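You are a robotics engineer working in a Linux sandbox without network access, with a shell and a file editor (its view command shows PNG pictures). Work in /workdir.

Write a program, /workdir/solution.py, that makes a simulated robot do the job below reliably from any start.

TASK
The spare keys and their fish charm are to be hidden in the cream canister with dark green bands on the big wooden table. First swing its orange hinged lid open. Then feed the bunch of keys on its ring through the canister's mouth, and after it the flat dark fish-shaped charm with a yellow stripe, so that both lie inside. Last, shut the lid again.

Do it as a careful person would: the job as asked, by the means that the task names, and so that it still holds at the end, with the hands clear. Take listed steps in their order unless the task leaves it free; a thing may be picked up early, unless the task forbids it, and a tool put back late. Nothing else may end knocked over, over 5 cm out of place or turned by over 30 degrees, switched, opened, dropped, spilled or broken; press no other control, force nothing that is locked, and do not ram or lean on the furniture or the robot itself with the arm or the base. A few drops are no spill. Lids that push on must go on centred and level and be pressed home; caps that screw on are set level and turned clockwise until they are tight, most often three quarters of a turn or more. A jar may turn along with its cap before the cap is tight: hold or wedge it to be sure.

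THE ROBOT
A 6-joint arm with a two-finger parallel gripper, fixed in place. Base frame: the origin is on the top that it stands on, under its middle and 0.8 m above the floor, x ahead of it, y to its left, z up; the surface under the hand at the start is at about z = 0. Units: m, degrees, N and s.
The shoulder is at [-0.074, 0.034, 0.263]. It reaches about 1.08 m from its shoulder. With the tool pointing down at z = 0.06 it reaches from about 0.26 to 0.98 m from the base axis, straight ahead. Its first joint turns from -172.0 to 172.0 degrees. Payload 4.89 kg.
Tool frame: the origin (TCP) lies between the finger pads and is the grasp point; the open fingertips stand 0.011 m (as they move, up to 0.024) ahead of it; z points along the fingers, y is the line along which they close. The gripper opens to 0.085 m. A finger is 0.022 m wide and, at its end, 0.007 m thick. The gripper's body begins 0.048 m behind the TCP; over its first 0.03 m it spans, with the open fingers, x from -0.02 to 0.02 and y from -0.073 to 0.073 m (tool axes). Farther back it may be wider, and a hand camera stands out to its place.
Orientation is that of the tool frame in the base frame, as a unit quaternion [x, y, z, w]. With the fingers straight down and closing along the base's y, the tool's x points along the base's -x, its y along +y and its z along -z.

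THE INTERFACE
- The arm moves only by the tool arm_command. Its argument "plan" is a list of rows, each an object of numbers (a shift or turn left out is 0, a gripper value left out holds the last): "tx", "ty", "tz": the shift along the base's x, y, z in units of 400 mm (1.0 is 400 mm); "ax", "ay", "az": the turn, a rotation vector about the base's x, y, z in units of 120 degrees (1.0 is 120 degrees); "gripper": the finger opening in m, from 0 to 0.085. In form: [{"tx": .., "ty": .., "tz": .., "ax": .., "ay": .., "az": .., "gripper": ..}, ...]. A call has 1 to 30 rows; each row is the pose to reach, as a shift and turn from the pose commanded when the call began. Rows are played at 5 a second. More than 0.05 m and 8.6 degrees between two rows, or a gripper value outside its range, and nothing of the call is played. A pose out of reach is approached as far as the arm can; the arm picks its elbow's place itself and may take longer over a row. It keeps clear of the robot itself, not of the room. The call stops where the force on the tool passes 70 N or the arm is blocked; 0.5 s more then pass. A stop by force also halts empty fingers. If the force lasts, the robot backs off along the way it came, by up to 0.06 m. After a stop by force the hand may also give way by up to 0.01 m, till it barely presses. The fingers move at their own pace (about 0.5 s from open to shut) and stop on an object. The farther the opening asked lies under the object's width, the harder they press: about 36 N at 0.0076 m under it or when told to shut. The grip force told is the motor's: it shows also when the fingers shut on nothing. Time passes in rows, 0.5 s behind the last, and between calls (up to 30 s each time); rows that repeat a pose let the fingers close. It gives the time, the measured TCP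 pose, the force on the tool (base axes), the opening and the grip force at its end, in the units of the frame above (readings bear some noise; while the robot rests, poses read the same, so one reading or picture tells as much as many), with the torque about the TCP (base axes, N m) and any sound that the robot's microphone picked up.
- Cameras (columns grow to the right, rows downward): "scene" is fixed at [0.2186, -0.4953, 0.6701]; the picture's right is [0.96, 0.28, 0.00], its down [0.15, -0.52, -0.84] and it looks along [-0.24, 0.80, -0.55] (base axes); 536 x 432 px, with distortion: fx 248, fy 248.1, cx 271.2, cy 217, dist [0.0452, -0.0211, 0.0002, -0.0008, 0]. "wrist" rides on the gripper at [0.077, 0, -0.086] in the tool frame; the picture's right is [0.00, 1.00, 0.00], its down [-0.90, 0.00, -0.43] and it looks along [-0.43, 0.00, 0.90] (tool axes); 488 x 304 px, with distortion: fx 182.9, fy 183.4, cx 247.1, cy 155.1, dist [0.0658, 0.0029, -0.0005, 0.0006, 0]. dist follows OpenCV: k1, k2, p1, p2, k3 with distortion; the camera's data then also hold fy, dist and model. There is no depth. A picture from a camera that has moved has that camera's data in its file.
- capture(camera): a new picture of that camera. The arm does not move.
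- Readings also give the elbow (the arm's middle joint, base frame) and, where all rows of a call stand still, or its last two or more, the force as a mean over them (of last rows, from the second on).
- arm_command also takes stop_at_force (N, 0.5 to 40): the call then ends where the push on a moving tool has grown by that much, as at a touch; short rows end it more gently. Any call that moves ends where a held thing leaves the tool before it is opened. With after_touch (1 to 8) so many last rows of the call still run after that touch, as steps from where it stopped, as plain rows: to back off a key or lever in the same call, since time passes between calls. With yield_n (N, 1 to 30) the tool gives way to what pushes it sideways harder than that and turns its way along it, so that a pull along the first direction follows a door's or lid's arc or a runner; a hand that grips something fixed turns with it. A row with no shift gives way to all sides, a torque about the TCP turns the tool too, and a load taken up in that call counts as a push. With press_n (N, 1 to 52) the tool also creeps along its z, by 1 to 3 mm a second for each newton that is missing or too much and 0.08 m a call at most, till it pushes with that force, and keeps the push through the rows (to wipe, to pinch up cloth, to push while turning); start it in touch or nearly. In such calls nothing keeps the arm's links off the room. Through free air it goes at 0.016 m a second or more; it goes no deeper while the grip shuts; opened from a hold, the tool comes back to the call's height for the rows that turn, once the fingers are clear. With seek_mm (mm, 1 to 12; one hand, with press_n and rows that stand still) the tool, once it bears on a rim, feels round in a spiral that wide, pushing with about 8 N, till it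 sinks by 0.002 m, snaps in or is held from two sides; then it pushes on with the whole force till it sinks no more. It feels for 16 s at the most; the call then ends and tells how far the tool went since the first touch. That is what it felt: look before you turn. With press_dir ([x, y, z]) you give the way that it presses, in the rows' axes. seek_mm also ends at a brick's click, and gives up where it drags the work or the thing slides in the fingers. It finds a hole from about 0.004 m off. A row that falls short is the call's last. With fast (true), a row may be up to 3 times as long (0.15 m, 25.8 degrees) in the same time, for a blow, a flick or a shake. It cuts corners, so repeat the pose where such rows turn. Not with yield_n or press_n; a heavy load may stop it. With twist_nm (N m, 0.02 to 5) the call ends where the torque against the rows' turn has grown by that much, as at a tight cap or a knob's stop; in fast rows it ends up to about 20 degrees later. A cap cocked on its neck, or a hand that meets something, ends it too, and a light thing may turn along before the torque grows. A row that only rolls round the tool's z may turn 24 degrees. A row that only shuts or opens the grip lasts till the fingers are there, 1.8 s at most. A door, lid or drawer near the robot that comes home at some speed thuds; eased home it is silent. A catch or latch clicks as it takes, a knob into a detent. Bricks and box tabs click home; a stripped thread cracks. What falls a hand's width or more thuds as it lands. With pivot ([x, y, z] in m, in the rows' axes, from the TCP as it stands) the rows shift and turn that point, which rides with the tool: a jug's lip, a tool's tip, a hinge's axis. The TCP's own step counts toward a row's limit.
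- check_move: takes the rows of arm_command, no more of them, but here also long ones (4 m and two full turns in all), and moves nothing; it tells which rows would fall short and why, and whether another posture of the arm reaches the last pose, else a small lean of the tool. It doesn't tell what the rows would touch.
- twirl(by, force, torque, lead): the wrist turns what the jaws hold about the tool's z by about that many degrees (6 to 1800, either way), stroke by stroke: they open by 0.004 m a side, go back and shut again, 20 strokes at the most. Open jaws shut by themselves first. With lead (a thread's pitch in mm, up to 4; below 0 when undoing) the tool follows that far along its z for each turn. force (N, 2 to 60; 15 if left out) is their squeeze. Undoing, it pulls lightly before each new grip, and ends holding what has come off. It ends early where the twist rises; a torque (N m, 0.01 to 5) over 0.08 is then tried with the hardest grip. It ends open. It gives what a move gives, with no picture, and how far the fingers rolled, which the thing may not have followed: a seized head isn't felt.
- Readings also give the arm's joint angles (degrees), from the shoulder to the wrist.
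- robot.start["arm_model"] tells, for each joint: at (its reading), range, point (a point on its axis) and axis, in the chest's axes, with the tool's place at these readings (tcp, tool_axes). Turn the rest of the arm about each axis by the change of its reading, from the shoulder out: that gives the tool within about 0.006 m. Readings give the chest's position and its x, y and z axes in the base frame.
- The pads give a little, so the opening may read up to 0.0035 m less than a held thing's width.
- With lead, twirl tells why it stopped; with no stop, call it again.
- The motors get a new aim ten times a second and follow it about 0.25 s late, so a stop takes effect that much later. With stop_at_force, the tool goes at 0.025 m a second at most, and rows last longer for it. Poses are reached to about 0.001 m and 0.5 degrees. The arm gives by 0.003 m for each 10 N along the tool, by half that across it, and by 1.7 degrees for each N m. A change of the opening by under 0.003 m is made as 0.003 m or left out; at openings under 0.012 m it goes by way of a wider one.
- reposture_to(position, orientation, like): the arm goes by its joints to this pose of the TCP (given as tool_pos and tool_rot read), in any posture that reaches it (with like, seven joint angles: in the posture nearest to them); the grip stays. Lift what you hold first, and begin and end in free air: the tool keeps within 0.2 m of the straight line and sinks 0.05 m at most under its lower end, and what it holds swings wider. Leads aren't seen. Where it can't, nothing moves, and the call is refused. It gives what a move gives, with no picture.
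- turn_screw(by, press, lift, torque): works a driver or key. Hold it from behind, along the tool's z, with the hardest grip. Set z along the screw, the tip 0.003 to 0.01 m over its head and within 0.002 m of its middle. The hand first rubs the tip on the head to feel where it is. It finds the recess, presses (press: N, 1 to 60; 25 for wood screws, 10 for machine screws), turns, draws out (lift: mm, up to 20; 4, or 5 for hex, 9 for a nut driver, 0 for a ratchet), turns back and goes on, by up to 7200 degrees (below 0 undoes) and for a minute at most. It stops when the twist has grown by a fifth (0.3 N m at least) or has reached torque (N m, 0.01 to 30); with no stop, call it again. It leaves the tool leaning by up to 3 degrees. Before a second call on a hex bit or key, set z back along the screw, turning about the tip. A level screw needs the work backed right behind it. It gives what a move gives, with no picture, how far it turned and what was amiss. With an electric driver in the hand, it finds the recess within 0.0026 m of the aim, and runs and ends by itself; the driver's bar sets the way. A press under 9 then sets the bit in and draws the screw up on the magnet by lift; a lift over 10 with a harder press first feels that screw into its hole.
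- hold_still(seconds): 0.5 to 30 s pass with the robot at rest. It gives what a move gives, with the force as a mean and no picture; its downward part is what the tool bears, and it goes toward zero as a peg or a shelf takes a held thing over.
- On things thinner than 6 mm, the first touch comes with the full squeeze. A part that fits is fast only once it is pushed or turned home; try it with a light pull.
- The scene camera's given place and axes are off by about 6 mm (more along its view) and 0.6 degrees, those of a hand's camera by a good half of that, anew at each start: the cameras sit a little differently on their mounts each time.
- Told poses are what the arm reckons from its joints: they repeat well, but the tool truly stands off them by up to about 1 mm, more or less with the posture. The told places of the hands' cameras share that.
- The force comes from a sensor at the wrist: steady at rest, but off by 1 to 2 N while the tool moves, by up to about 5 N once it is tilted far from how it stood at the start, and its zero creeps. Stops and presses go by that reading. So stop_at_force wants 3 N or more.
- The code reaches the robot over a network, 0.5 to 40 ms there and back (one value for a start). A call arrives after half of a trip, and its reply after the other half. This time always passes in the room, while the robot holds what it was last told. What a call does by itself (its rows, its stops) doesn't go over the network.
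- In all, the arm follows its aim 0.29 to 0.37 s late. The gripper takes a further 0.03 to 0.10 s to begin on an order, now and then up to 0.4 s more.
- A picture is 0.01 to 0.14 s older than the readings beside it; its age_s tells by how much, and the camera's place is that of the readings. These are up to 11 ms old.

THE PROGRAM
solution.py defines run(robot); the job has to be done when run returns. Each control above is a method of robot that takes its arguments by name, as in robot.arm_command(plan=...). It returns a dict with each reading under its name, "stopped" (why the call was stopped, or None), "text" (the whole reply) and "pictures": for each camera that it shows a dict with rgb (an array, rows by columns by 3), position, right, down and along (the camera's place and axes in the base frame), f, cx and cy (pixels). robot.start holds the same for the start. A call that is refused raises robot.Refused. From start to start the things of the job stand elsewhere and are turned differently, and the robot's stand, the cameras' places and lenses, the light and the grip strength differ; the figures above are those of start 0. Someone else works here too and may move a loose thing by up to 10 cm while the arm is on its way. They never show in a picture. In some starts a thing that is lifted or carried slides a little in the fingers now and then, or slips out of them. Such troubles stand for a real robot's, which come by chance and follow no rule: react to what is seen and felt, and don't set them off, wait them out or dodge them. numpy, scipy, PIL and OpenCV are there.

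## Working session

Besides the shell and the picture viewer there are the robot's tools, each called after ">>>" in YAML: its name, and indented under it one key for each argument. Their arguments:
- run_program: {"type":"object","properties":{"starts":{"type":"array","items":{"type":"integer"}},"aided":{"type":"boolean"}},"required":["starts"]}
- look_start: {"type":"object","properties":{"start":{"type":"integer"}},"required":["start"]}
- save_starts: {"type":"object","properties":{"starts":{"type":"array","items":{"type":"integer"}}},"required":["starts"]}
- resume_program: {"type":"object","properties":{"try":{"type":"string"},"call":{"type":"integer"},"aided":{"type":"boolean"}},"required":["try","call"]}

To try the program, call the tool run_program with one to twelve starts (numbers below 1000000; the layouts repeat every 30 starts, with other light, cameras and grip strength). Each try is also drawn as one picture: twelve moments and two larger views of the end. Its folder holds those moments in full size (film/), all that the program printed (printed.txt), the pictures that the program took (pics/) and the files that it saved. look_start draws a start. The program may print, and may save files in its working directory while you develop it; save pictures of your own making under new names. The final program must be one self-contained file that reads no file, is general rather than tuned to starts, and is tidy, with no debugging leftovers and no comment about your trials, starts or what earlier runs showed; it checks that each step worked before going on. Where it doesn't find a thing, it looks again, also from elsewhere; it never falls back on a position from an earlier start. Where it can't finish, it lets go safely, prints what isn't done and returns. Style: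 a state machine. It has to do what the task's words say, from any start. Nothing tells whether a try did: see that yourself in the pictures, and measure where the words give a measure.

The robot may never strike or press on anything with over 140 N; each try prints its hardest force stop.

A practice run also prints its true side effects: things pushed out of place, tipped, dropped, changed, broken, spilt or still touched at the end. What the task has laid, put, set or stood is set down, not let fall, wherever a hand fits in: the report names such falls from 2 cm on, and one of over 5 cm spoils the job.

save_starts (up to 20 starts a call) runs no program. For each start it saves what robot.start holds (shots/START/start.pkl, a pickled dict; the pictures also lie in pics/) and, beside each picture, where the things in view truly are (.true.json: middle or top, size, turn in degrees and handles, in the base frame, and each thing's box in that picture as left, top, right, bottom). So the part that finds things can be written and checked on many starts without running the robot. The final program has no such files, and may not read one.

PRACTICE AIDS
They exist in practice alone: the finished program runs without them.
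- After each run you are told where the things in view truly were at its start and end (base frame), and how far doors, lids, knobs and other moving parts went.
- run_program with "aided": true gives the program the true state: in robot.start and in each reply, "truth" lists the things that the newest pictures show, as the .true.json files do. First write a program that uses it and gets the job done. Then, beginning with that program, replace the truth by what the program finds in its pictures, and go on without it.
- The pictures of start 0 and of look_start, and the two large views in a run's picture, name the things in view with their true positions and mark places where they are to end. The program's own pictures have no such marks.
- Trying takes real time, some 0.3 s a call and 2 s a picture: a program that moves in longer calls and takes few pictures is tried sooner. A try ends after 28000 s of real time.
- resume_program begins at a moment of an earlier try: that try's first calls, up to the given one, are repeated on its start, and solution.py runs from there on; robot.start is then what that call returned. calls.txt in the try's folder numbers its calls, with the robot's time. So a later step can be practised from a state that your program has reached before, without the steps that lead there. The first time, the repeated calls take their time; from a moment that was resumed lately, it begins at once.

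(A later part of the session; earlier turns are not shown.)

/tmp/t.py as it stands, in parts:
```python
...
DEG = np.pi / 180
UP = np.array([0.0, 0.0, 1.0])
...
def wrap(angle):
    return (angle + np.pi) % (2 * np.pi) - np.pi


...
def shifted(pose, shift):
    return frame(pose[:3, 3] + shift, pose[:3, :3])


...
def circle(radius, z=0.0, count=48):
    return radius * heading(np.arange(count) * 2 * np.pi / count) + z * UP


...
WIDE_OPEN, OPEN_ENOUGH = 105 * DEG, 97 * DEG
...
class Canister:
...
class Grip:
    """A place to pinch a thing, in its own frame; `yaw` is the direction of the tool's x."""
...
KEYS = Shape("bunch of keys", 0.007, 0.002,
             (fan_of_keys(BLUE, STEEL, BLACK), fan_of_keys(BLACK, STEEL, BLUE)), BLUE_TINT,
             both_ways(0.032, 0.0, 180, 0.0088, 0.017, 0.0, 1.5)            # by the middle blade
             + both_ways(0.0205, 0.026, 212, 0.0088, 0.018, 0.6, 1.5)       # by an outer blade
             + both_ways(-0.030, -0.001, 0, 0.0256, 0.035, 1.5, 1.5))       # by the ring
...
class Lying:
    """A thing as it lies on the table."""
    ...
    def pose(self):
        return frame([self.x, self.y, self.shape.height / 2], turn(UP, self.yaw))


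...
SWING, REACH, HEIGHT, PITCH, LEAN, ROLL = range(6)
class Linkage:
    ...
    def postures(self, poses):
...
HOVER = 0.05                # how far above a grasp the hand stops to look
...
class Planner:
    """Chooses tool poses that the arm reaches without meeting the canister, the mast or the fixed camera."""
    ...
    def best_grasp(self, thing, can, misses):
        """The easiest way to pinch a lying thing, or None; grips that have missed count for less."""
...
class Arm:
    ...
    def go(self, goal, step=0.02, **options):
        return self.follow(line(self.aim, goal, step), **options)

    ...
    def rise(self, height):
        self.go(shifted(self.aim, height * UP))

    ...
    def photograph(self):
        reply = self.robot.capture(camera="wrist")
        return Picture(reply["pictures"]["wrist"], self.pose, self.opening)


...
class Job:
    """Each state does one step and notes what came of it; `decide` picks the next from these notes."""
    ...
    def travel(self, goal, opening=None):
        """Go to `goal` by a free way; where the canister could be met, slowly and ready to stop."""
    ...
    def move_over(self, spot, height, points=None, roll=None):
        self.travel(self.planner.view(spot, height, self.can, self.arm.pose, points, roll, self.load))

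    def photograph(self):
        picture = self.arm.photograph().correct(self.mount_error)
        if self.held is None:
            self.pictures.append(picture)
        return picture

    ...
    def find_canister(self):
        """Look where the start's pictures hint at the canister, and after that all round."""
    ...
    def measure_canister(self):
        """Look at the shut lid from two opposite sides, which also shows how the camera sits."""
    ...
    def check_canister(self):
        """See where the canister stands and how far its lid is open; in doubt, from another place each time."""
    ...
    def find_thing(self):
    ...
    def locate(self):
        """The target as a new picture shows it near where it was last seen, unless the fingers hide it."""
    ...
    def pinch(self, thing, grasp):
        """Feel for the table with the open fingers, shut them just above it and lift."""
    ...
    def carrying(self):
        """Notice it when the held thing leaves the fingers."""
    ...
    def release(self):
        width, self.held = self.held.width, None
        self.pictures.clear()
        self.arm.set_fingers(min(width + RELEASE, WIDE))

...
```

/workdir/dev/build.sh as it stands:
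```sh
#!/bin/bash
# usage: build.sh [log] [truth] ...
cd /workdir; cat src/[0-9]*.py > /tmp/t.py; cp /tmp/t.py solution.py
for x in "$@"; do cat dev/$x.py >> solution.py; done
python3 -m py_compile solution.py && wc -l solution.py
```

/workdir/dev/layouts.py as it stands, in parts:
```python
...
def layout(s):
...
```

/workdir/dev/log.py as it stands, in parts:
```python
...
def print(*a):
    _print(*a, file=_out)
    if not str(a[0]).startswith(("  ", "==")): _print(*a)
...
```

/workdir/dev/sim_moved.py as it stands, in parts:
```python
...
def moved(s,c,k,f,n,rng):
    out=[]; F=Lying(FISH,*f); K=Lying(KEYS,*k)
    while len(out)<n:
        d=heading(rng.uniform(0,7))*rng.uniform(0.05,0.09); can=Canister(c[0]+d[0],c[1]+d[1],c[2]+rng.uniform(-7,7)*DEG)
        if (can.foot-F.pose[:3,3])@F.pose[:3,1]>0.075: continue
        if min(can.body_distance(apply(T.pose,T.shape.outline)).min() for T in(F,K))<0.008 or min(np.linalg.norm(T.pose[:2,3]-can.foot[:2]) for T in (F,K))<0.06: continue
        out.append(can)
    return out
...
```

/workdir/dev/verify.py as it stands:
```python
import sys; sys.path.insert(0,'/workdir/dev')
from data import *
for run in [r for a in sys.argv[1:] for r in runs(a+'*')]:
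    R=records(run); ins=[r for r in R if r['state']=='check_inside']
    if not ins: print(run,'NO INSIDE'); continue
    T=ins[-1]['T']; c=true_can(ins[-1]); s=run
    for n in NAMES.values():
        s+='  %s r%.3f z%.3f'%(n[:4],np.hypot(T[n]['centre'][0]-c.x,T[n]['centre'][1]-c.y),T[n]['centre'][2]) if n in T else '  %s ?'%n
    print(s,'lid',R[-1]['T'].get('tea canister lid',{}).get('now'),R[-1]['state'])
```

```bash
cd /workdir; python3 dev/verify.py 026; sed -n '/== pick/,$p' runs/026_start72/log.txt | grep -v "follow_can\|mark_shift" | cut -c1-200 | sed -n 1,125p
```

```text
026_start60  bunc r0.007 z0.007  fish r0.001 z0.015 lid -0.0 check_canister
026_start61  bunc r0.004 z0.007  fish r0.001 z0.015 lid -0.0 check_canister
026_start64  bunc r0.003 z0.007  fish r0.008 z0.014 lid -0.0 check_canister
026_start65  bunc r0.004 z0.007  fish r0.001 z0.017 lid -0.0 check_canister
026_start66  bunc r0.004 z0.007  fish r0.002 z0.014 lid -0.0 check_canister
026_start67  bunc r0.004 z0.007  fish r0.013 z0.027 lid -0.0 check_canister
026_start68  bunc r0.005 z0.007  fish r0.002 z0.015 lid -0.0 check_canister
026_start69  bunc r0.006 z0.007  fish r0.004 z0.014 lid -0.0 check_canister
026_start70  bunc r0.004 z0.007  fish r0.014 z0.024 lid -0.0 check_canister
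026_start71  bunc r0.004 z0.007  fish r0.006 z0.013 lid -0.0 check_canister
026_start72  bunc r0.007 z0.007  fish r0.003 z0.016 lid -0.0 check_canister
026_start73  bunc r0.003 z0.007  fish r0.009 z0.013 lid -0.0 check_canister
== pick bunch of keys can 0.5134 0.4677 yaw 148.1 lid 104.8 cpu 5.8
    32 t76.7 rows 20 {'stop_at_force': 7.0} p [0.4829 0.4055 0.2173] err [-0.2  0.1  0.2] F [1.5, -0.4, 0.1] op 0.0  
    33 t82.7 rows 19 {'stop_at_force': 7.0} p [0.4473 0.4006 0.1377] err [-0.5  0.1 -0.5] F [0.6, -0.4, -0.2] op 0.0  
   pic 34 eye [0.4687 0.3259 0.2233] keys [0.602, 0.432, 0.003] 120.0/0 gnet [0.632, 0.561, 0.003] -135.0/0 ster [0.513, 0.467, 0.065] -122.0/0  lid [0.573, 0.43, 0.183] 105.6/None
      find bunch of keys 0.6032 0.4324 yaw 120.0 face 0
    35 t84.4 rows 1 {'stop_at_force': 7.0} p [0.45   0.4127 0.1417] err [-0.8  0.4 -0.2] F [1.0, -1.7, -1.0] op 0.0348  
    36 t85.8 rows 4  p [0.4502 0.4122 0.2992] err [-0.6 -0.1  0.4] F [0.7, -0.7, -2.0] op 0.0348  
    37 t94.0 rows 7 {'stop_at_force': 7.0} p [0.6043 0.3129 0.2843] err [-0.2 -0.1 -0.4] F [0.0, -0.3, -0.2] op 0.0348  
    38 t95.1 rows 2  p [0.62   0.2945 0.2544] err [-0.8  0.6  0.3] F [0.4, 0.2, 0.4] op 0.0348  
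    39 t107.6 rows 10 {'stop_at_force': 7.0} p [0.6182 0.4073 0.0764] err [-0.6 -0.1  0.3] F [0.9, -0.6, 0.1] op 0.0348  
   pic 40 eye [0.6702 0.319  0.1296] keys [0.602, 0.432, 0.003] 120.0/0 gnet [0.632, 0.561, 0.003] -135.0/0 ster [0.513, 0.467, 0.065] -122.0/0  lid [0.573, 0.43, 0.183] 105.6/None
      find bunch of keys 0.6038 0.4318 yaw 118.0 face 0
      grasp -0.03 -0.001 180 tilt -21 cost 3.83
    41 t108.8 rows 1  p [0.6176 0.4066 0.0601] err [-0.9  0.3 -0.4] F [1.1, 0.1, 0.4] op 0.0348  
    42 t110.9 rows 7 {'stop_at_force': 4.0} p [0.6178 0.4067 0.0342] err [-0.7  0.4 -0.3] F [1.5, -0.1, 0.7] op 0.0348  
    43 t113.9 rows 14 {'stop_at_force': 4.0} p [0.6178 0.4063 0.0256] err [-0.7  0.   5.1] F [0.9, -0.2, 1.0] op 0.0348 stopped in row 12: the force on the tool changed b 
    44 t114.8 rows 1  p [0.6184 0.4058 0.0264] err [-0.1 -0.5 -0.4] F [0.4, -0.7, 0.3] op 0.0348  
    45 t116.3 rows 2  p [0.6194 0.4063 0.028 ] err [0.9 0.  1.2] F [1.8, 0.3, 3.0] op 0.0  
MOVED call 45 t 116 pick bunch of keys [0.602, 0.432] 120.0 -> [0.596, 0.44] 126.0 tool [0.62 0.41 0.03] [0.62 0.41 0.03]
    46 t117.2 rows 1  p [0.6195 0.4064 0.0294] err [ 0.1  0.1 -0.6] F [0.8, -0.4, 0.4] op 0.0348  
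    47 t118.5 rows 3  p [0.6194 0.4063 0.0798] err [ 0.   0.  -0.2] F [1.7, -0.3, -0.3] op 0.0348  
PICK: the fingers missed the bunch of keys
== pick bunch of keys can 0.5134 0.4677 yaw 148.1 lid 104.8 cpu 7.2
    48 t123.9 rows 20  p [0.4797 0.3924 0.2986] err [-0.1  0.   0.1] F [1.0, -1.9, -1.4] op 0.0348  
    49 t132.0 rows 8 {'stop_at_force': 7.0} p [0.45   0.4012 0.1381] err [ 0.2  0.2 -0.1] F [1.4, -2.0, -1.1] op 0.0348  
   pic 50 eye [0.4713 0.3274 0.224 ] keys [0.596, 0.44, 0.003] 125.0/0 gnet [0.632, 0.561, 0.003] -135.0/0 ster [0.513, 0.467, 0.065] -122.0/0  lid [0.572, 0.43, 0.183] 105.6/None
      find bunch of keys 0.5969 0.4402 yaw 124.0 face 0
    51 t134.6 rows 7  p [0.4932 0.4115 0.2967] err [0.3 0.4 0.1] F [0.0, -1.3, -0.5] op 0.0348  
    52 t137.8 rows 3 {'stop_at_force': 7.0} p [0.5547 0.4169 0.2891] err [-0.4  0.1 -0.5] F [0.5, -1.8, -0.8] op 0.0348  
    53 t139.3 rows 4  p [0.6364 0.4095 0.2983] err [-0.1  0.  -0.2] F [0.5, -0.4, 0.4] op 0.0348  
    54 t149.6 rows 9 {'stop_at_force': 7.0} p [0.6151 0.4153 0.0762] err [0.2 0.  0.1] F [1.8, -1.0, 0.2] op 0.0348  
   pic 55 eye [0.6747 0.3287 0.1237] keys [0.596, 0.44, 0.003] 125.0/0 gnet [0.632, 0.561, 0.003] -135.0/0 ster [0.513, 0.467, 0.065] -122.0/0  lid [0.572, 0.43, 0.183] 105.6/None
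      find bunch of keys 0.5978 0.4396 yaw 122.0 face 0
      grasp -0.03 -0.001 180 tilt -24 cost 4.21
    56 t150.6 rows 1  p [0.6146 0.4146 0.0604] err [-0.3  0.5 -0.2] F [0.4, -0.6, 0.5] op 0.0348  
    57 t152.7 rows 7 {'stop_at_force': 4.0} p [0.6149 0.4145 0.034 ] err [-0.   0.4 -0.6] F [0.9, -0.7, 1.3] op 0.0348  
    58 t155.8 rows 14 {'stop_at_force': 4.0} p [0.6151 0.4144 0.0255] err [0.2 0.3 4.9] F [0.7, -1.5, 1.8] op 0.0348 stopped in row 13: the force on the tool changed b 
    59 t156.7 rows 1  p [0.6151 0.4144 0.0265] err [ 0.2  0.3 -0.2] F [1.1, -0.9, 0.6] op 0.0348  
    60 t158.0 rows 2  p [0.6156 0.4137 0.0289] err [ 0.7 -0.4  2.2] F [2.7, -1.2, 6.0] op 0.0  
MOVED call 60 t 158 pick bunch of keys [0.596, 0.44] 125.0 -> [0.595, 0.447] 120.0 tool [0.61 0.41 0.03] [0.62 0.41 0.03]
    61 t158.9 rows 1  p [0.6155 0.4133 0.0306] err [-0.1 -0.4 -0.3] F [-0.2, -0.6, 0.1] op 0.0348  
    62 t160.2 rows 3  p [0.6156 0.4133 0.0805] err [ 0.  -0.4 -0.4] F [1.6, -0.2, 0.5] op 0.0348  
PICK: the fingers missed the bunch of keys
== pick bunch of keys can 0.5134 0.4677 yaw 148.1 lid 104.8 cpu 8.8
    63 t164.9 rows 17  p [0.6299 0.3378 0.3214] err [-0.3  0.1  0. ] F [1.9, -1.0, -0.3] op 0.0348  
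    64 t168.8 rows 16  p [0.5804 0.3192 0.2959] err [-0.3  0.1  0.6] F [1.1, -1.6, -0.3] op 0.0348  
    65 t176.9 rows 8 {'stop_at_force': 7.0} p [0.5518 0.3325 0.1463] err [ 0.1 -0.2  0.3] F [1.7, -1.5, -0.7] op 0.0348  
   pic 66 eye [0.467  0.3329 0.224 ] keys [0.596, 0.449, 0.003] 127.0/0 gnet [0.632, 0.561, 0.003] -135.0/0 ster [0.512, 0.468, 0.065] -122.0/0  lid [0.571, 0.43, 0.183] 106.3/None
      find bunch of keys 0.5963 0.4492 yaw 127.0 face 0
    67 t178.4 rows 1  p [0.5516 0.3327 0.1847] err [-0.1  0.  -0.2] F [1.4, -1.7, -1.7] op 0.0348  
    68 t183.2 rows 7 {'stop_at_force': 7.0} p [0.6126 0.4078 0.1683] err [-0.7  0.  -0.1] F [1.3, -0.9, 1.1] op 0.0348  
    69 t184.1 rows 1  p [0.6201 0.4186 0.1756] err [-0.5 -0.1  0.6] F [1.0, -1.2, 0.0] op 0.0348  
    70 t189.2 rows 5 {'stop_at_force': 7.0} p [0.6201 0.419  0.0744] err [-0.5  0.3 -0.2] F [1.1, 0.5, 1.5] op 0.0348  
   pic 71 eye [0.6247 0.4143 0.1898] keys [0.596, 0.449, 0.003] 127.0/0 gnet [0.632, 0.561, 0.003] -135.0/0 ster [0.512, 0.468, 0.065] -122.0/0  lid [0.571, 0.43, 0.183] 106.3/None
      find bunch of keys 0.5978 0.4495 yaw 129.0 face 0
      grasp -0.03 -0.001 0 tilt 45 cost 4.86
    72 t190.3 rows 1  p [0.6233 0.4198 0.0597] err [ 0.2 -0.   0.6] F [1.2, -0.6, 1.3] op 0.0348  
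    73 t192.4 rows 7 {'stop_at_force': 4.0} p [0.6229 0.42   0.0333] err [-0.2  0.2  0.2] F [1.1, -0.2, 1.3] op 0.0348  
    74 t195.6 rows 15 {'stop_at_force': 4.0} p [0.6231 0.4197 0.0241] err [-0.  -0.1  5. ] F [1.2, -0.4, 1.7] op 0.0348 stopped in row 14: the force on the tool changed b 
    75 t196.5 rows 1  p [0.623  0.4198 0.0249] err [-0.1 -0.  -0.2] F [1.3, -0.1, 1.1] op 0.0348  
    76 t198.0 rows 2  p [0.623  0.4198 0.0249] err [-0.1 -0.  -0.2] F [1.0, 0.2, 0.8] op 0.0  
MOVED call 76 t 198 pick bunch of keys [0.596, 0.449] 127.0 -> [0.597, 0.469] 106.0 tool [0.62 0.42 0.03] [0.62 0.42 0.02]
    77 t198.9 rows 1  p [0.6231 0.4197 0.0269] err [ 0.1 -0.1  0. ] F [1.2, 0.1, 0.3] op 0.0348  
    78 t200.2 rows 3  p [0.623  0.4198 0.0771] err [0.  0.  0.2] F [1.6, -0.4, 0.1] op 0.0348  
PICK: the fingers missed the bunch of keys
== pick bunch of keys can 0.5134 0.4677 yaw 148.1 lid 104.8 cpu 10.4
    79 t204.6 rows 2 {'stop_at_force': 7.0} p [0.6525 0.3555 0.0852] err [-0.2 -0.1 -0.3] F [1.0, -0.2, 0.3] op 0.0348  
    80 t208.7 rows 17  p [0.6048 0.3998 0.2901] err [0.1 0.4 0.2] F [0.7, -0.7, -0.3] op 0.0348  
    81 t212.7 rows 17  p [0.5282 0.4389 0.3047] err [-0.2 -0.3  0.3] F [0.8, -1.3, -1.4] op 0.0348  
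    82 t219.1 rows 7 {'stop_at_force': 7.0} p [0.4993 0.4442 0.1863] err [-0.5 -0.4  0.7] F [1.3, -1.3, -0.7] op 0.0348  
   pic 83 eye [0.4673 0.3412 0.2248] keys [0.597, 0.469, 0.003] 106.0/0 gnet [0.632, 0.561, 0.003] -135.0/0 ster [0.51, 0.468, 0.065] -122.0/0  lid [0.57, 0.431, 0.182] 106.8/None
      find bunch of keys 0.5978 0.4675 yaw 107.0 face 0
    84 t222.5 rows 7  p [0.5367 0.4458 0.292 ] err [ 0.3 -0.2  0.1] F [1.0, -1.1, -0.8] op 0.0348  
    85 t227.3 rows 8 {'stop_at_force': 7.0} p [0.6349 0.4242 0.2872] err [-0.7  0.3 -0.4] F [0.5, -0.3, -0.5] op 0.0348  
    86 t228.6 rows 3  p [0.677  0.4053 0.299 ] err [-0.2 -0.7 -0.5] F [1.2, 0.1, 0.0] op 0.0348  
    87 t240.5 rows 10 {'stop_at_force': 7.0} p [0.6086 0.4346 0.0755] err [-0.4  0.4 -0.2] F [1.3, -0.3, 0.6] op 0.0348  
   pic 88 eye [0.6418 0.3273 0.0999] keys [0.597, 0.469, 0.003] 106.0/0 gnet [0.632, 0.561, 0.003] -135.0/0 ster [0.51, 0.468, 0.065] -122.0/0  lid [0.57, 0.431, 0.182] 106.8/None
      find bunch of keys 0.5993 0.4666 yaw 104.0 face 0
      grasp -0.03 -0.001 180 tilt -36 cost 6.28
    89 t241.7 rows 1  p [0.6086 0.4331 0.0604] err [-0.2  0.4  0.2] F [1.7, -0.9, 0.6] op 0.0348  
    90 t243.7 rows 7 {'stop_at_force': 4.0} p [0.6086 0.4332 0.0342] err [-0.2  0.5  0. ] F [0.9, -0.2, 0.1] op 0.0348  
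    91 t246.8 rows 14 {'stop_at_force': 4.0} p [0.6088 0.4333 0.0252] err [0.  0.6 5. ] F [0.9, -0.5, 0.6] op 0.0351 stopped in row 13: the force on the tool changed b 
    92 t247.7 rows 1  p [0.6082 0.4324 0.0259] err [-0.6 -0.3 -0.4] F [1.3, -0.5, -0.7] op 0.0348  
    93 t248.9 rows 2  p [0.6082 0.4324 0.0259] err [-0.6 -0.3 -0.4] F [1.6, -0.4, -0.1] op 0.0  
MOVED call 93 t 249 pick bunch of keys [0.597, 0.469] 106.0 -> [0.587, 0.504] 119.0 tool [0.61 0.43 0.03] [0.61 0.43 0.03]
    94 t249.8 rows 1  p [0.6081 0.4327 0.0279] err [-0.1  0.3  0. ] F [1.0, -0.2, -0.8] op 0.0348  
    95 t251.1 rows 3  p [0.6078 0.432  0.0777] err [-0.4 -0.4 -0.2] F [1.4, -0.6, -0.1] op 0.0348  
PICK: the fingers missed the bunch of keys
== pick bunch of keys can 0.5134 0.4677 yaw 148.1 lid 104.8 cpu 13.3
    96 t256.6 rows 18  p [0.6195 0.3581 0.3205] err [ 0.3 -0.3  0.2] F [1.1, -1.7, -0.3] op 0.0348  
    97 t260.9 rows 18  p [0.5674 0.3347 0.3296] err [ 0.5 -0.4 -0.4] F [1.7, -2.5, -1.0] op 0.0348  
    98 t271.2 rows 9 {'stop_at_force': 7.0} p [0.5355 0.3466 0.1281] err [-0.1 -0.8 -0.2] F [1.4, -0.5, -0.9] op 0.0348  
   pic 99 eye [0.4708 0.3546 0.2236] keys [0.587, 0.504, 0.003] 119.0/0 gnet [0.632, 0.561, 0.003] -135.0/0 ster [0.51, 0.468, 0.065] -122.0/0  lid [0.57, 0.431, 0.182] 106.8/None
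      find None
PICK: the bunch of keys is not where it was
== find_thing bunch of keys can 0.5134 0.4677 yaw 148.1 lid 104.8 cpu 14.4
   100 t273.1 rows 4  p [0.535  0.347  0.2726] err [-0.6 -0.4  0. ] F [1.3, -1.1, -1.3] op 0.0348  
   101 t279.1 rows 14 {'stop_at_force': 7.0} p [0.6221 0.4387 0.2477] err [-0.5 -0.3 -0.5] F [0.6, -1.3, 0.6] op 0.0348  
   102 t285.0 rows 13 {'stop_at_force': 7.0} p [0.6456 0.513  0.225 ] err [-0.3 -0.2 -0.3] F [1.0, -1.2, 0.7] op 0.0348  
   pic 103 eye [0.6003 0.4669 0.3203] keys [0.587, 0.504, 0.003] 119.0/0 gnet [0.632, 0.561, 0.003] -135.0/0 ster [0.51, 0.468, 0.065] -122.0/0  lid [0.57, 0.431, 0.182] 106.8/None
      find bunch of keys 0.5878 0.5043 yaw 120.0 face 0
== pick bunch of keys can 0.5134 0.4677 yaw 148.1 lid 104.8 cpu 16.5
   104 t292.7 rows 5 {'stop_at_force': 7.0} p [0.6258 0.5419 0.1211] err [-0.1 -0.5 -0.3] F [0.3, -0.9, 0.9] op 0.0348  
   pic 105 eye [0.5886 0.5047 0.2236] keys [0.587, 0.504, 0.003] 119.0/0 gnet [0.632, 0.561, 0.003] -135.0/0 ster [0.51, 0.468, 0.065] -122.0/0  lid [0.57, 0.431, 0.182] 106.8/None
      find bunch of keys 0.5878 0.5043 yaw 121.0 face 0
   106 t294.4 rows 2  p [0.6257 0.5418 0.1761] err [-0.2 -0.6 -0.1] F [0.1, -1.1, -0.6] op 0.0169  
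   107 t303.1 rows 20 {'stop_at_force': 7.0} p [0.5638 0.5432 0.0723] err [-0.2 -0.6 -0.1] F [0.3, -2.2, 0.2] op 0.0169  
   pic 108 eye [0.5488 0.5702 0.1836] keys [0.587, 0.504, 0.003] 119.0/0 gnet [0.632, 0.561, 0.003] -135.0/0 ster [0.51, 0.468, 0.065] -122.0/0  lid [0.57, 0.431, 0.182] 106.8/None
      find None
      grasp 0.032 0.0 180 tilt 57 cost 7.38
   109 t304.3 rows 1  p [0.564  0.5432 0.0577] err [-0.  -0.6  0.3] F [0.4, -2.0, 0.2] op 0.0169  
   110 t306.4 rows 7 {'stop_at_force': 4.0} p [0.5641 0.5429 0.0309] err [ 0.1 -0.9 -0.5] F [0.5, -2.0, -0.6] op 0.0169  
   111 t309.3 rows 14 {'stop_at_force': 4.0} p [0.5638 0.5428 0.0225] err [-0.2 -1.   5.1] F [0.4, -2.0, 1.4] op 0.0169 stopped in row 12: the force on the tool changed b 
   112 t310.2 rows 1  p [0.5638 0.5444 0.0226] err [-0.2  0.6 -0.5] F [0.8, -2.5, -0.4] op 0.0169  
   113 t311.4 rows 2  p [0.5637 0.5443 0.0226] err [-0.3  0.5 -0.5] F [1.0, -2.9, -0.7] op 0.0083  
   114 t313.1 rows 5  p [0.5638 0.5444 0.0725] err [ 0.1  0.1 -0.1] F [1.2, -1.9, -1.0] op 0.0083  
== feed bunch of keys can 0.5134 0.4677 yaw 148.1 lid 104.8 cpu 17.9
   115 t317.3 rows 16  p [0.5401 0.5151 0.3067] err [-0.1  0.6 -0.1] F [0.1, -1.5, -0.9] op 0.0083  
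   116 t320.7 rows 8 {'stop_at_force': 7.0} p [0.5046 0.462  0.3283] err [-0.1  0.8  0.1] F [0.6, -0.8, -0.2] op 0.0083  
   117 t322.6 rows 6  p [0.4832 0.4475 0.3412] err [-0.1  1.   0.1] F [0.9, -1.1, -0.3] op 0.0083  
   118 t328.5 rows 8 {'stop_at_force': 7.0} p [0.5105 0.4672 0.2427] err [-0.3  1.  -0.4] F [-0.5, -0.7, -1.5] op 0.0083  
   pic 119 eye [0.4434 0.4317 0.3289] keys [0.504, 0.465, 0.192] 22.0/62 gnet [0.632, 0.561, 0.003] -135.0/0 ster [0.51, 0.468, 0.065] -122.0/0  lid [0.57, 0.431, 0.182] 106.8/None
   120 t330.0 rows 3 {'stop_at_force': 7.0} p [0.5045 0.4656 0.2376] err [-0.1  0.3  0.1] F [1.3, -0.5, -0.4] op 0.0083  
   121 t333.1 rows 12 {'stop_at_force': 3.0} p [0.5046 0.4657 0.1896] err [-0.   0.4  0.1] F [0.5, -0.5, 0.2] op 0.0083  
   122 t336.2 rows 12 {'stop_at_force': 3.0} p [0.5048 0.4658 0.1418] err [0.2 0.5 0.3] F [0.5, -0.5, 1.1] op 0.0083  
```

```bash
cd /workdir; cat dev/exp_slip.py; cat > dev/exp_head.py <<'E'


def run(robot):
    job = Job(robot)
    job.find_canister(); job.measure_canister(); job.target = KEYS; job.find_thing()
    head = lambda yaw: Grip(-0.0056, 0.0, yaw * DEG, 0.045, 0.057, 0)
    blade = Grip(0.032, 0.0, 180 * DEG, 0.0088, 0.017, 0)
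    outer = Grip(0.0205, 0.026, 212 * DEG, 0.0088, 0.018, 0)
    low = Grip(0.0205, -0.026, 148 * DEG, 0.0088, 0.018, 0)
    for name, grip, tilt in [("head", head(180), 0), ("head", head(0), 0), ("head", head(0), 24), ("head", head(180), -24), ("head", head(180), 24),
                             ("head", head(0), 45), ("head", head(180), 45), ("low", low, 0), ("blade", blade, 24), ("blade", blade, -24), ("blade", blade, 42), ("outer", outer, 24), ("outer", outer, -24)]:
        try:
            if KEYS not in job.lying: job.find_thing()
            thing = job.lying[KEYS]; spot = thing.pose[:3, 3]
            grasp = job.planner.grasp(thing, job.can, grip, tilt * DEG)
            if grasp is None: print(name, round(grip.yaw / DEG), tilt, "no room"); continue
            job.move_over(spot, 0.22, spot + circle(0.05, count=8), job.planner.linkage.postures(grasp.pose)[ROLL])
            thing = job.locate()
            grasp = job.planner.grasp(thing, job.can, grip, tilt * DEG)
            if grasp is None: print(name, round(grip.yaw / DEG), tilt, "no room"); continue
            job.travel(shifted(grasp.pose, HOVER * UP), grip.opening)
            job.pinch(thing, grasp)
            held = job.held
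            with job.carrying():
                job.arm.go(shifted(job.arm.aim, [0.04, 0, 0]), 0.04); job.arm.go(shifted(job.arm.aim, [-0.04, 0, 0]), 0.04)
            T = job.photograph().truth.get("bunch of keys")
            print(name, round(grip.yaw / DEG), tilt, "HELD w %.1f" % (1000 * job.arm.opening), T and (np.round(1000 * (np.array(T["centre"]) - thing.pose[:3, 3])), round(wrap(T["yaw"] * DEG - thing.yaw) / DEG), T["tilt"]))
            job.arm.go(shifted(held.pose, 0.002 * UP), 0.01); job.release(); job.arm.rise(HOVER); job.lying[KEYS] = thing
        except Setback as e:
            print(name, round(grip.yaw / DEG), tilt, "FAIL", e)
E
dev/build.sh log exp_head
```

```text
def _feed(self):
    def rel():
        T = _truth_of(_LOG["reply"]).get("bunch of keys")
        if T: _print("t %.1f op %.4f gf %.0f rel" % (_LOG["reply"]["t"], self.arm.opening, _LOG["reply"]["gripper_force"]), np.round(1000 * (np.array(T["centre"]) - self.arm.pose[:3, 3]) @ self.arm.pose[:3, :3], 1), T.get("tilt"))
    rel()
    for k in range(4):
        self.arm.follow(np.array([self.arm.aim] * 15)); rel()
    for k in range(10):
        try: self.arm.go(shifted(self.arm.aim, (0.08 if k % 2 == 0 else -0.08) * UP), 0.025)
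        except Setback as e: _print(e)
        rel()
        if self.arm.opening < 0.004: break
    self.held = None; self.waiting = []; self.visits[State.SHUT_LID] = 99
Job.feed = _feed
1696 solution.py
```

>>> run_program:
  starts: [73,68]
  aided: true

```text
start 73: the program ran to its end; ended at 102 s after 56 calls; force stops 0; side effects: none; picture: runs/027_start73/film.png
truly, at the start (base frame, m): tea canister lid middle [0.436, 0.432, 0.134], turned to -0.0 degrees (shut 0.0, open 110.0); bunch of keys middle [0.39, 0.32, 0.003], turned 148.0 degrees; tea canister middle [0.436, 0.433, 0.065], turned 34.0 degrees; fish magnet middle [0.561, 0.561, 0.003], turned -135.0 degrees; cork middle [0.247, 0.361, 0.015], turned -135.0 degrees; walnut middle [0.176, 0.459, 0.016], turned -142.0 degrees; walnut middle [0.207, 0.49, 0.016], turned 168.0 degrees; walnut middle [0.145, 0.492, 0.015], turned 58.0 degrees; walnut middle [0.176, 0.522, 0.016], turned 35.0 degrees; pomegranate middle [0.036, 0.36, 0.034], turned -66.0 degrees
truly, at the end (base frame, m): tea canister lid middle [0.473, 0.379, 0.134], turned to -0.0 degrees (shut 0.0, open 110.0); bunch of keys middle [0.39, 0.318, 0.003], turned 151.0 degrees; tea canister middle [0.473, 0.38, 0.065], turned 36.0 degrees; fish magnet middle [0.561, 0.561, 0.003], turned -135.0 degrees; cork middle [0.247, 0.361, 0.015], turned -135.0 degrees; walnut middle [0.176, 0.459, 0.016], turned -142.0 degrees; walnut middle [0.207, 0.49, 0.016], turned 168.0 degrees; walnut middle [0.145, 0.492, 0.015], turned 58.0 degrees; walnut middle [0.176, 0.522, 0.016], turned 35.0 degrees; shelled walnut middle [0.29, 0.601, 0.006], turned -135.0 degrees; shelled walnut middle [0.315, 0.626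, 0.006], turned -135.0 degrees; pomegranate middle [0.036, 0.36, 0.034], turned -66.0 degrees; shelled walnut middle [0.264, 0.626, 0.006], turned -135.0 degrees; shelled walnut middle [0.29, 0.652, 0.006], turned -135.0 degrees; shelled walnut middle [0.239, 0.652, 0.006], turned -135.0 degrees; pomegranate middle [-0.026, 0.298, 0.035], turned 5.0 degrees
truly, parts that move: tea canister lid turns from 0 (shut) to 110 (open) degrees: -0 at the start, -0 to -0 on the way, -0 at the end
head 180 0 no room
head 0 0 no room
head 0 24 no room
head 180 -24 no room
head 180 24 no room
MOVED call 9 t 22 find_thing tea canister [0.436, 0.433] 34.0 -> [0.468, 0.378] 35.0 tool [0.38 0.45 0.22] [0.42 0.37 0.19]
head 0 45 FAIL the hand met something on its way
head 180 45 no room
low 148 0 no room
blade 180 24 FAIL the canister is not where it was
blade 180 -24 no room
MOVED call 33 t 67 find_thing tea canister [0.468, 0.378] 35.0 -> [0.472, 0.38] 36.0 tool [0.36 0.34 0.08] [0.4  0.34 0.08]
blade 180 42 HELD w 8.4 (array([-1.,  1., 49.]), -2, 0)
outer 212 24 HELD w 8.9 (array([-1., -0., 49.]), 0, 0)
outer 212 -24 no room

start 68: the program ran to its end; ended at 169 s after 92 calls; force stops 0; side effects: none; picture: runs/027_start68/film.png
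truly, at the start (base frame, m): tea canister lid middle [0.513, 0.59, 0.134], turned to -0.0 degrees (shut 0.0, open 110.0); bunch of keys middle [0.356, 0.357, 0.003], turned -160.0 degrees; tea canister middle [0.513, 0.591, 0.065], turned -39.0 degrees; fish magnet middle [0.738, 0.667, 0.003], turned -135.0 degrees
truly, at the end (base frame, m): tea canister lid middle [0.513, 0.59, 0.134], turned to -0.0 degrees (shut 0.0, open 110.0); bunch of keys middle [0.398, 0.412, 0.003], turned -144.0 degrees; tea canister middle [0.513, 0.591, 0.065], turned -39.0 degrees; cork middle [0.424, 0.467, 0.015], turned -135.0 degrees; walnut middle [0.353, 0.565, 0.016], turned -142.0 degrees; pomegranate middle [0.213, 0.466, 0.034], turned -66.0 degrees; pomegranate middle [0.151, 0.405, 0.035], turned 5.0 degrees; pomegranate middle [0.15, 0.53, 0.034], turned 81.0 degrees; dried lime middle [0.113, 0.297, 0.015], turned 76.0 degrees; pomegranate middle [0.089, 0.467, 0.034], turned 2.0 degrees; dried lime middle [0.081, 0.329, 0.015], turned 68.0 degrees; brass pestle middle [0.343, 0.81, 0.075], turned -135.0 degrees; brass mortar middle [0.226, 0.778, 0.031], turned -135.0 degrees
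truly, parts that move: tea canister lid turns from 0 (shut) to 110 (open) degrees: -0 at the start, -0 to -0 on the way, -0 at the end
MOVED call 11 t 30 find_thing bunch of keys [0.356, 0.357] -160.0 -> [0.412, 0.392] -145.0 tool [0.3  0.34 0.12] [0.36 0.36 0.07]
head 180 0 FAIL the fingers missed the bunch of keys
MOVED call 28 t 60 find_thing bunch of keys [0.412, 0.392] -145.0 -> [0.407, 0.401] -147.0 tool [0.41 0.4  0.02] [0.42 0.4  0.03]
head 0 0 FAIL the fingers missed the bunch of keys
MOVED call 40 t 83 find_thing bunch of keys [0.406, 0.402] -145.0 -> [0.4, 0.409] -144.0 tool [0.41 0.41 0.02] [0.41 0.41 0.03]
head 0 24 FAIL the fingers missed the bunch of keys
head 180 -24 no room
head 180 24 no room
head 0 45 no room
head 180 45 no room
low 148 0 FAIL the fingers missed the bunch of keys
blade 180 24 no room
blade 180 -24 no room
blade 180 42 no room
outer 212 24 HELD w 8.7 (array([ 1., -1., 49.]), -2, 0)
outer 212 -24 HELD w 8.7 (array([ 2., -1., 50.]), -2, 0)
```

```bash
cd /workdir; cat dev/sim2.py; cat dev/layouts.py | head -40
```

```text
import sys,time; sys.path[:0]=['/workdir/dev','/tmp']
from t import *
from layouts import layout
from sim_moved import moved
import pickle
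from multiprocessing import Pool
def one(s):
    rng=np.random.default_rng(s); hard=[]
    d,c,k,f=layout(s); P=Planner(d)
    K,F=Lying(KEYS,*k),Lying(FISH,*f); cnt=Counter()
    for can in moved(s,c,k,f,12,rng):
        for T in (K,F):
            g=P.best_grasp(T,replace(can,angle=WIDE_OPEN),Counter()); a=g.cost if g else np.inf
            if a>2.4:
                g2=P.best_grasp(T,can,Counter()); b=g2.cost if g2 else np.inf
                m=min(a,b); cnt[T.shape.name+(' NONE' if m==np.inf else ' steep' if m>8 else ' mid' if m>4 else ' ok')]+=1
                if m>4: hard.append((s,T.shape.name,(can.x,can.y,can.yaw),a,b,[x and (x.grip.x,round(x.grip.yaw/DEG),round(x.tilt/DEG)) for x in (g,g2)]))
    print(s,dict(cnt),flush=True)
    return hard
if __name__=='__main__':
    hard=sum(Pool(2).map(one,range(30),1),[])
    pickle.dump(hard,open('/workdir/dev/hard.pkl','wb'))
    for h in hard: print(h[0],h[1],np.round(h[2],3),np.round(h[3:5],1),h[5])
import pickle, json, numpy as np
def layout(s):
    d=pickle.load(open(f'/workdir/shots/{s}/start.pkl','rb')); T={}
    for c in ('scene','wrist'):
        for t in json.load(open(f'/workdir/shots/{s}/pics/000_{c}.true.json'))['things']: T[t['name']]=t
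    if 'fish magnet' not in T: T['fish magnet']={'centre':[0.05,0.993,0.003],'yaw':-90}
    l=T['tea canister lid']; ax=np.array(l['axis']); u=np.array([-ax[1],ax[0]])
    if 'tea canister' in T: c=T['tea canister']['centre']; yaw=np.radians(T['tea canister']['yaw']-90)
    else: c=l['centre']; yaw=np.arctan2(u[1],u[0])
    k=T['bunch of keys']; f=T['fish magnet']
    return d,(c[0],c[1],yaw),(*k['centre'][:2],np.radians(k['yaw'])),(*f['centre'][:2],np.radians(f['yaw']))
```

```bash
cd /workdir; cat dev/sim_moved.py | head -30; cat > dev/sim4.py <<'E'
import sys,time; sys.path[:0]=['/workdir/dev','/tmp']
from t import *
from layouts import layout
from sim_moved import moved
from multiprocessing import Pool
BL=replace(KEYS,grips=KEYS.grips[:4]); RG=replace(KEYS,grips=KEYS.grips[4:])
def one(s):
    rng=np.random.default_rng(s); out=[]; n=0
    d,c,k,f=layout(s); P=Planner(d)
    cases=[(can,k) for can in moved(s,c,k,f,16,rng)]
    for _ in range(16):
        r=rng.uniform(0.05,0.1); a=rng.uniform(0,7); kk=(k[0]+r*np.cos(a),k[1]+r*np.sin(a),k[2]+rng.uniform(-.25,.25))
        if np.hypot(kk[0]-c[0],kk[1]-c[1])>0.09: cases.append((Canister(*c),kk))
    for can,kk in cases:
        n+=1
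        g=P.best_grasp(Lying(BL,*kk),replace(can,angle=WIDE_OPEN),Counter())
        if g and g.cost<3: continue
        gs=[g,P.best_grasp(Lying(BL,*kk),can,Counter()),P.best_grasp(Lying(RG,*kk),replace(can,angle=WIDE_OPEN),Counter()),P.best_grasp(Lying(RG,*kk),can,Counter())]
        print(s,'d %.3f'%np.hypot(kk[0]-can.x,kk[1]-can.y),[x and (x.grip.x,round(x.grip.yaw/DEG),round(x.tilt/DEG),round(float(x.cost),1)) for x in gs],flush=True)
    return n
if __name__=='__main__': print(sum(Pool(2).map(one,range(30),1)))
E
dev/build.sh; time python3 dev/sim4.py
```

```text
import sys,time; sys.path[:0]=['/workdir/dev','/tmp']
from t import *
from layouts import layout
import pickle
def best(P,th,can):
    g=P.best_grasp(th,can,Counter())
    return '%5.1f (%2.0f,%4.0f,t%3.0f)'%(g.cost,g.grip.x*1000,g.grip.yaw/DEG,g.tilt/DEG) if g else '      none          '
def moved(s,c,k,f,n,rng):
    out=[]; F=Lying(FISH,*f); K=Lying(KEYS,*k)
    while len(out)<n:
        d=heading(rng.uniform(0,7))*rng.uniform(0.05,0.09); can=Canister(c[0]+d[0],c[1]+d[1],c[2]+rng.uniform(-7,7)*DEG)
        if (can.foot-F.pose[:3,3])@F.pose[:3,1]>0.075: continue
        if min(can.body_distance(apply(T.pose,T.shape.outline)).min() for T in(F,K))<0.008 or min(np.linalg.norm(T.pose[:2,3]-can.foot[:2]) for T in (F,K))<0.06: continue
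        out.append(can)
    return out
if __name__=='__main__':
    rng=np.random.default_rng(0); hard=[]
    for s in range(30):
        d,c,k,f=layout(s); P=Planner(d); o=Canister(*c,WIDE_OPEN); sh=Canister(*c)
        K,F=Lying(KEYS,*k),Lying(FISH,*f); cnt=Counter()
        for can in moved(s,c,k,f,10,rng):
            for T in (K,F):
                g=P.best_grasp(T,replace(can,angle=WIDE_OPEN),Counter())
                if g is None:
                    g=P.best_grasp(T,can,Counter()); cnt[T.shape.name+(' reshut' if g else ' NONE')]+=1
                    if g is None: hard.append((s,T.shape.name,(can.x,can.y,can.yaw)))
            for name,fn in(('lift',lambda:P.lid_lift(can,60*DEG)),('push',lambda:P.lid_push(replace(can,angle=60*DEG),WIDE_OPEN)),('shut',lambda:P.lid_push(replace(can,angle=WIDE_OPEN),6*DEG))):
                try: fn()
                except Setback: cnt['NO '+name]+=1
        print('%2d'%s,'open',best(P,F,o),'shut',best(P,F,sh),dict(cnt),flush=True)
1591 solution.py
0 d 0.115 [(0.032, 180, -39, 5.1), (0.0205, 212, -24, 3.7), (-0.03, 180, -15, 3.4), (-0.03, 0, 21, 2.4)]
2 d 0.113 [(0.032, 180, -36, 4.1), (0.032, 180, -36, 4.1), (-0.03, 0, 21, 2.3), (-0.03, 0, 21, 2.5)]
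0 d 0.105 [(0.032, 180, -42, 7.9), (0.032, 180, -27, 6.7), (-0.03, 180, -21, 3.8), (-0.03, 0, 27, 2.8)]
2 d 0.100 [None, None, (-0.03, 0, 27, 2.8), (-0.03, 0, 27, 2.9)]
0 d 0.114 [(0.032, 180, -39, 5.1), (0.032, 180, -27, 3.8), (-0.03, 180, -12, 3.3), (-0.03, 0, 21, 2.4)]
0 d 0.111 [(0.0205, 212, -36, 5.2), (0.0205, 212, -27, 3.9), (-0.03, 180, -12, 3.3), (-0.03, 0, 21, 2.5)]
2 d 0.106 [(0.032, 180, -27, 6.6), (0.032, 180, -27, 6.6), (-0.03, 0, 24, 2.6), (-0.03, 0, 27, 2.8)]
0 d 0.114 [(0.0205, 212, -36, 4.0), (0.0205, 212, -27, 2.9), (-0.03, 0, 30, 3.1), (-0.03, 0, 21, 2.3)]
0 d 0.121 [(0.032, 180, -42, 4.1), (0.032, 180, -27, 2.2), (-0.03, 180, -12, 3.4), (-0.03, 0, 18, 2.1)]
0 d 0.117 [(0.032, 180, -42, 4.5), (0.032, 180, -27, 2.7), (-0.03, 180, -15, 3.4), (-0.03, 0, 21, 2.3)]
0 d 0.105 [(0.032, 180, -39, 7.8), (0.032, 180, -27, 6.8), (-0.03, 180, -18, 3.5), (-0.03, 0, 27, 2.8)]
0 d 0.120 [(0.032, 180, -33, 3.4), (0.032, 180, -24, 2.5), (-0.03, 0, 27, 2.9), (-0.03, 0, 18, 2.2)]
7 d 0.115 [(0.0205, 212, -24, 3.2), (0.0205, 212, -24, 3.4), (-0.03, 0, 21, 2.2), (-0.03, 0, 21, 2.2)]
0 d 0.116 [(0.032, 180, -33, 4.0), (0.032, 180, -36, 3.8), (-0.03, 0, 15, 2.4), (-0.03, 0, 18, 2.2)]
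7 d 0.114 [(0.0205, 212, -24, 3.1), (0.0205, 212, -27, 3.1), (-0.03, 0, 21, 2.2), (-0.03, 0, 21, 2.2)]
12 d 0.142 [(0.032, 180, -36, 3.2), (0.032, 180, -18, 1.6), (-0.03, 0, 18, 2.2), (-0.03, 0, 0, 1.6)]
12 d 0.102 [(0.032, 180, -39, 8.5), (0.032, 180, -36, 8.3), (-0.03, 180, -18, 3.6), (-0.03, 0, 27, 2.7)]
11 d 0.110 [(0.0205, 212, -42, 5.4), (0.0205, 212, -42, 5.4), (-0.03, 0, 24, 2.4), (-0.03, 0, 24, 2.4)]
12 d 0.105 [(0.0205, 212, -42, 6.6), (0.0205, 212, -27, 5.1), (-0.03, 180, -18, 3.7), (-0.03, 0, 24, 2.5)]
11 d 0.106 [(0.0205, 212, -42, 7.2), (0.0205, 212, -42, 7.2), (-0.03, 0, 24, 2.5), (-0.03, 0, 27, 2.7)]
12 d 0.114 [(0.0205, 212, -42, 4.8), (0.0205, 212, -27, 3.0), (-0.03, 180, -15, 3.4), (-0.03, 0, 21, 2.3)]
11 d 0.103 [(0.0205, 212, -42, 8.3), (0.0205, 212, -42, 8.3), (-0.03, 0, 27, 2.7), (-0.03, 0, 27, 2.7)]
12 d 0.113 [(0.032, 180, -42, 7.7), (0.0205, 212, -27, 6.6), (-0.03, 180, -27, 4.3), (-0.03, 0, 6, 1.7)]
12 d 0.109 [(0.0205, 212, -36, 6.1), (0.0205, 212, -27, 5.0), (-0.03, 180, -18, 3.6), (-0.03, 0, 24, 2.5)]
12 d 0.104 [(0.0205, 212, -42, 6.4), (0.0205, 212, -30, 4.9), (-0.03, 180, -18, 3.7), (-0.03, 0, 24, 2.5)]
12 d 0.097 [None, None, (-0.03, 180, -18, 3.7), (-0.03, 0, 30, 3.0)]
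12 d 0.156 [(0.032, 180, -36, 3.2), (0.032, 180, 0, 0.1), (-0.03, 0, 18, 2.1), (-0.03, 0, 0, 1.6)]
12 d 0.094 [None, None, (-0.03, 180, -33, 4.8), (-0.03, 0, 27, 3.1)]
12 d 0.102 [(0.032, 180, 51, 5.4), (0.032, 180, 51, 5.4), (-0.03, 180, -39, 5.9), (-0.03, 0, 39, 4.4)]
18 d 0.124 [(0.0205, 212, -39, 4.2), (0.032, 180, -24, 2.0), (-0.03, 0, 33, 3.3), (-0.03, 0, 15, 2.0)]
27 d 0.107 [(0.032, 180, -39, 5.5), (0.032, 180, -39, 5.5), (-0.03, 0, 24, 2.5), (-0.03, 0, 24, 2.7)]
27 d 0.112 [(0.032, 180, -27, 4.7), (0.032, 180, -27, 4.7), (-0.03, 0, 21, 2.5), (-0.03, 0, 24, 2.5)]
27 d 0.113 [(0.0205, 212, -39, 4.7), (0.0205, 212, -39, 4.7), (-0.03, 0, 21, 2.4), (-0.03, 0, 24, 2.5)]
27 d 0.096 [(0.0205, 392, 57, 10.6), (0.0205, 392, 57, 10.6), (-0.03, 0, 27, 2.9), (-0.03, 0, 30, 3.1)]
27 d 0.110 [(0.032, 180, -36, 4.8), (0.032, 180, -36, 4.8), (-0.03, 0, 21, 2.5), (-0.03, 0, 24, 2.5)]
27 d 0.096 [(0.0205, 392, 57, 10.3), (0.0205, 392, 57, 10.3), (-0.03, 0, 27, 3.3), (-0.03, 0, 30, 3.1)]
27 d 0.108 [(0.0205, 212, 45, 4.5), (0.0205, 212, 45, 4.5), (-0.03, 0, 21, 2.4), (-0.03, 0, 24, 2.6)]
945
real	0m18.692s
user	0m33.848s
sys	0m0.289s
```

```bash
cd /workdir; cat > dev/exp_head.py <<'E'


def run(robot):
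    job = Job(robot)
    job.find_canister(); job.measure_canister(); job.target = KEYS; job.find_thing()
    ring = lambda yaw, x=-0.0215: Grip(x, -0.001, yaw * DEG, 0.0256, 0.035, 0)
    for name, grip, tilt in [("ring", ring(0), 21), ("ring", ring(0), 30), ("ring", ring(0), 39), ("ring", ring(0), 48), ("ring", ring(180), -21), ("ring", ring(180), -33),
                             ("ring25", ring(0, -0.025), 12), ("ring25", ring(0, -0.025), 24), ("ring", ring(180), 21), ("ring30", ring(0, -0.030), 0)]:
        try:
            while not job.can_checked:
                with suppress(Setback): job.check_canister()
            if KEYS not in job.lying: job.find_thing()
            thing = job.lying[KEYS]; spot = thing.pose[:3, 3]
            grasp = job.planner.grasp(thing, job.can, grip, tilt * DEG)
            if grasp is None: print(name, round(grip.yaw / DEG), tilt, "no room"); continue
            job.move_over(spot, 0.22, spot + circle(0.05, count=8), job.planner.linkage.postures(grasp.pose)[ROLL])
            thing = job.locate()
            grasp = job.planner.grasp(thing, job.can, grip, tilt * DEG)
            if grasp is None: print(name, round(grip.yaw / DEG), tilt, "no room"); continue
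            job.travel(shifted(grasp.pose, HOVER * UP), grip.opening)
            job.pinch(thing, grasp)
            held = job.held
            with job.carrying():
                job.arm.go(shifted(job.arm.aim, [0, 0, 0.02]), 0.04); job.arm.go(shifted(job.arm.aim, [0, 0, -0.02]), 0.04)
            T = job.photograph().truth.get("bunch of keys")
            print(name, round(grip.yaw / DEG), tilt, "HELD w %.1f" % (1000 * job.arm.opening), T and (np.round(1000 * (np.array(T["centre"]) - thing.pose[:3, 3])), round(wrap(T["yaw"] * DEG - thing.yaw) / DEG), T["tilt"]))
            job.arm.go(shifted(held.pose, 0.002 * UP), 0.01); job.release(); job.arm.rise(HOVER); job.lying[KEYS] = thing
        except Setback as e:
            print(name, round(grip.yaw / DEG), tilt, "FAIL", e)
E
dev/build.sh log exp_head; python3 - <<'E'
import sys; sys.path[:0]=['/workdir/dev','/tmp']
from t import *
from layouts import layout
for s in range(30):
    d,c,k,f=layout(s); P=Planner(d); K=Lying(KEYS,*k)
    print(s,'%.2f'%np.hypot(k[0]-c[0],k[1]-c[1]),''.join('x' if P.grasp(K,Canister(*c),Grip(-0.0215,0,y*DEG,0.0256,0.035,0),t*DEG) else '.' for y,t in ((0,21),(0,30),(0,39),(0,48),(180,-21),(180,-33),(180,21))),end=' | ')
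E
```

```text
1695 solution.py
0 0.17 xxxxxxx | 1 0.22 xxxxxxx | 2 0.14 xxxxxxx | 3 0.35 xxxxxxx | 4 0.21 xxxxxxx | 5 0.21 xxxxxxx | 6 0.18 x.....x | 7 0.21 xx..... | 8 0.28 xxxx..x | 9 0.22 xxx.xxx | 10 0.27 xxxxxxx | 11 0.15 xxx.... | 12 0.15 xxxxxxx | 13 0.12 xxxxxx. | 14 0.26 xxxxxxx | 15 0.29 xxxxxxx | 16 0.20 ....xxx | 17 0.23 xxxxxxx | 18 0.22 xxxxxxx | 19 0.19 xxxxxxx | 20 0.32 xxxx... | 21 0.27 xxx.x.x | 22 0.22 x...... | 23 0.28 xxxxxxx | 24 0.30 xxxxxxx | 25 0.26 xxx.xxx | 26 0.27 xxxxxxx | 27 0.15 xxxxxxx | 28 0.23 xxxxxxx | 29 0.23 ....x.x | 
```

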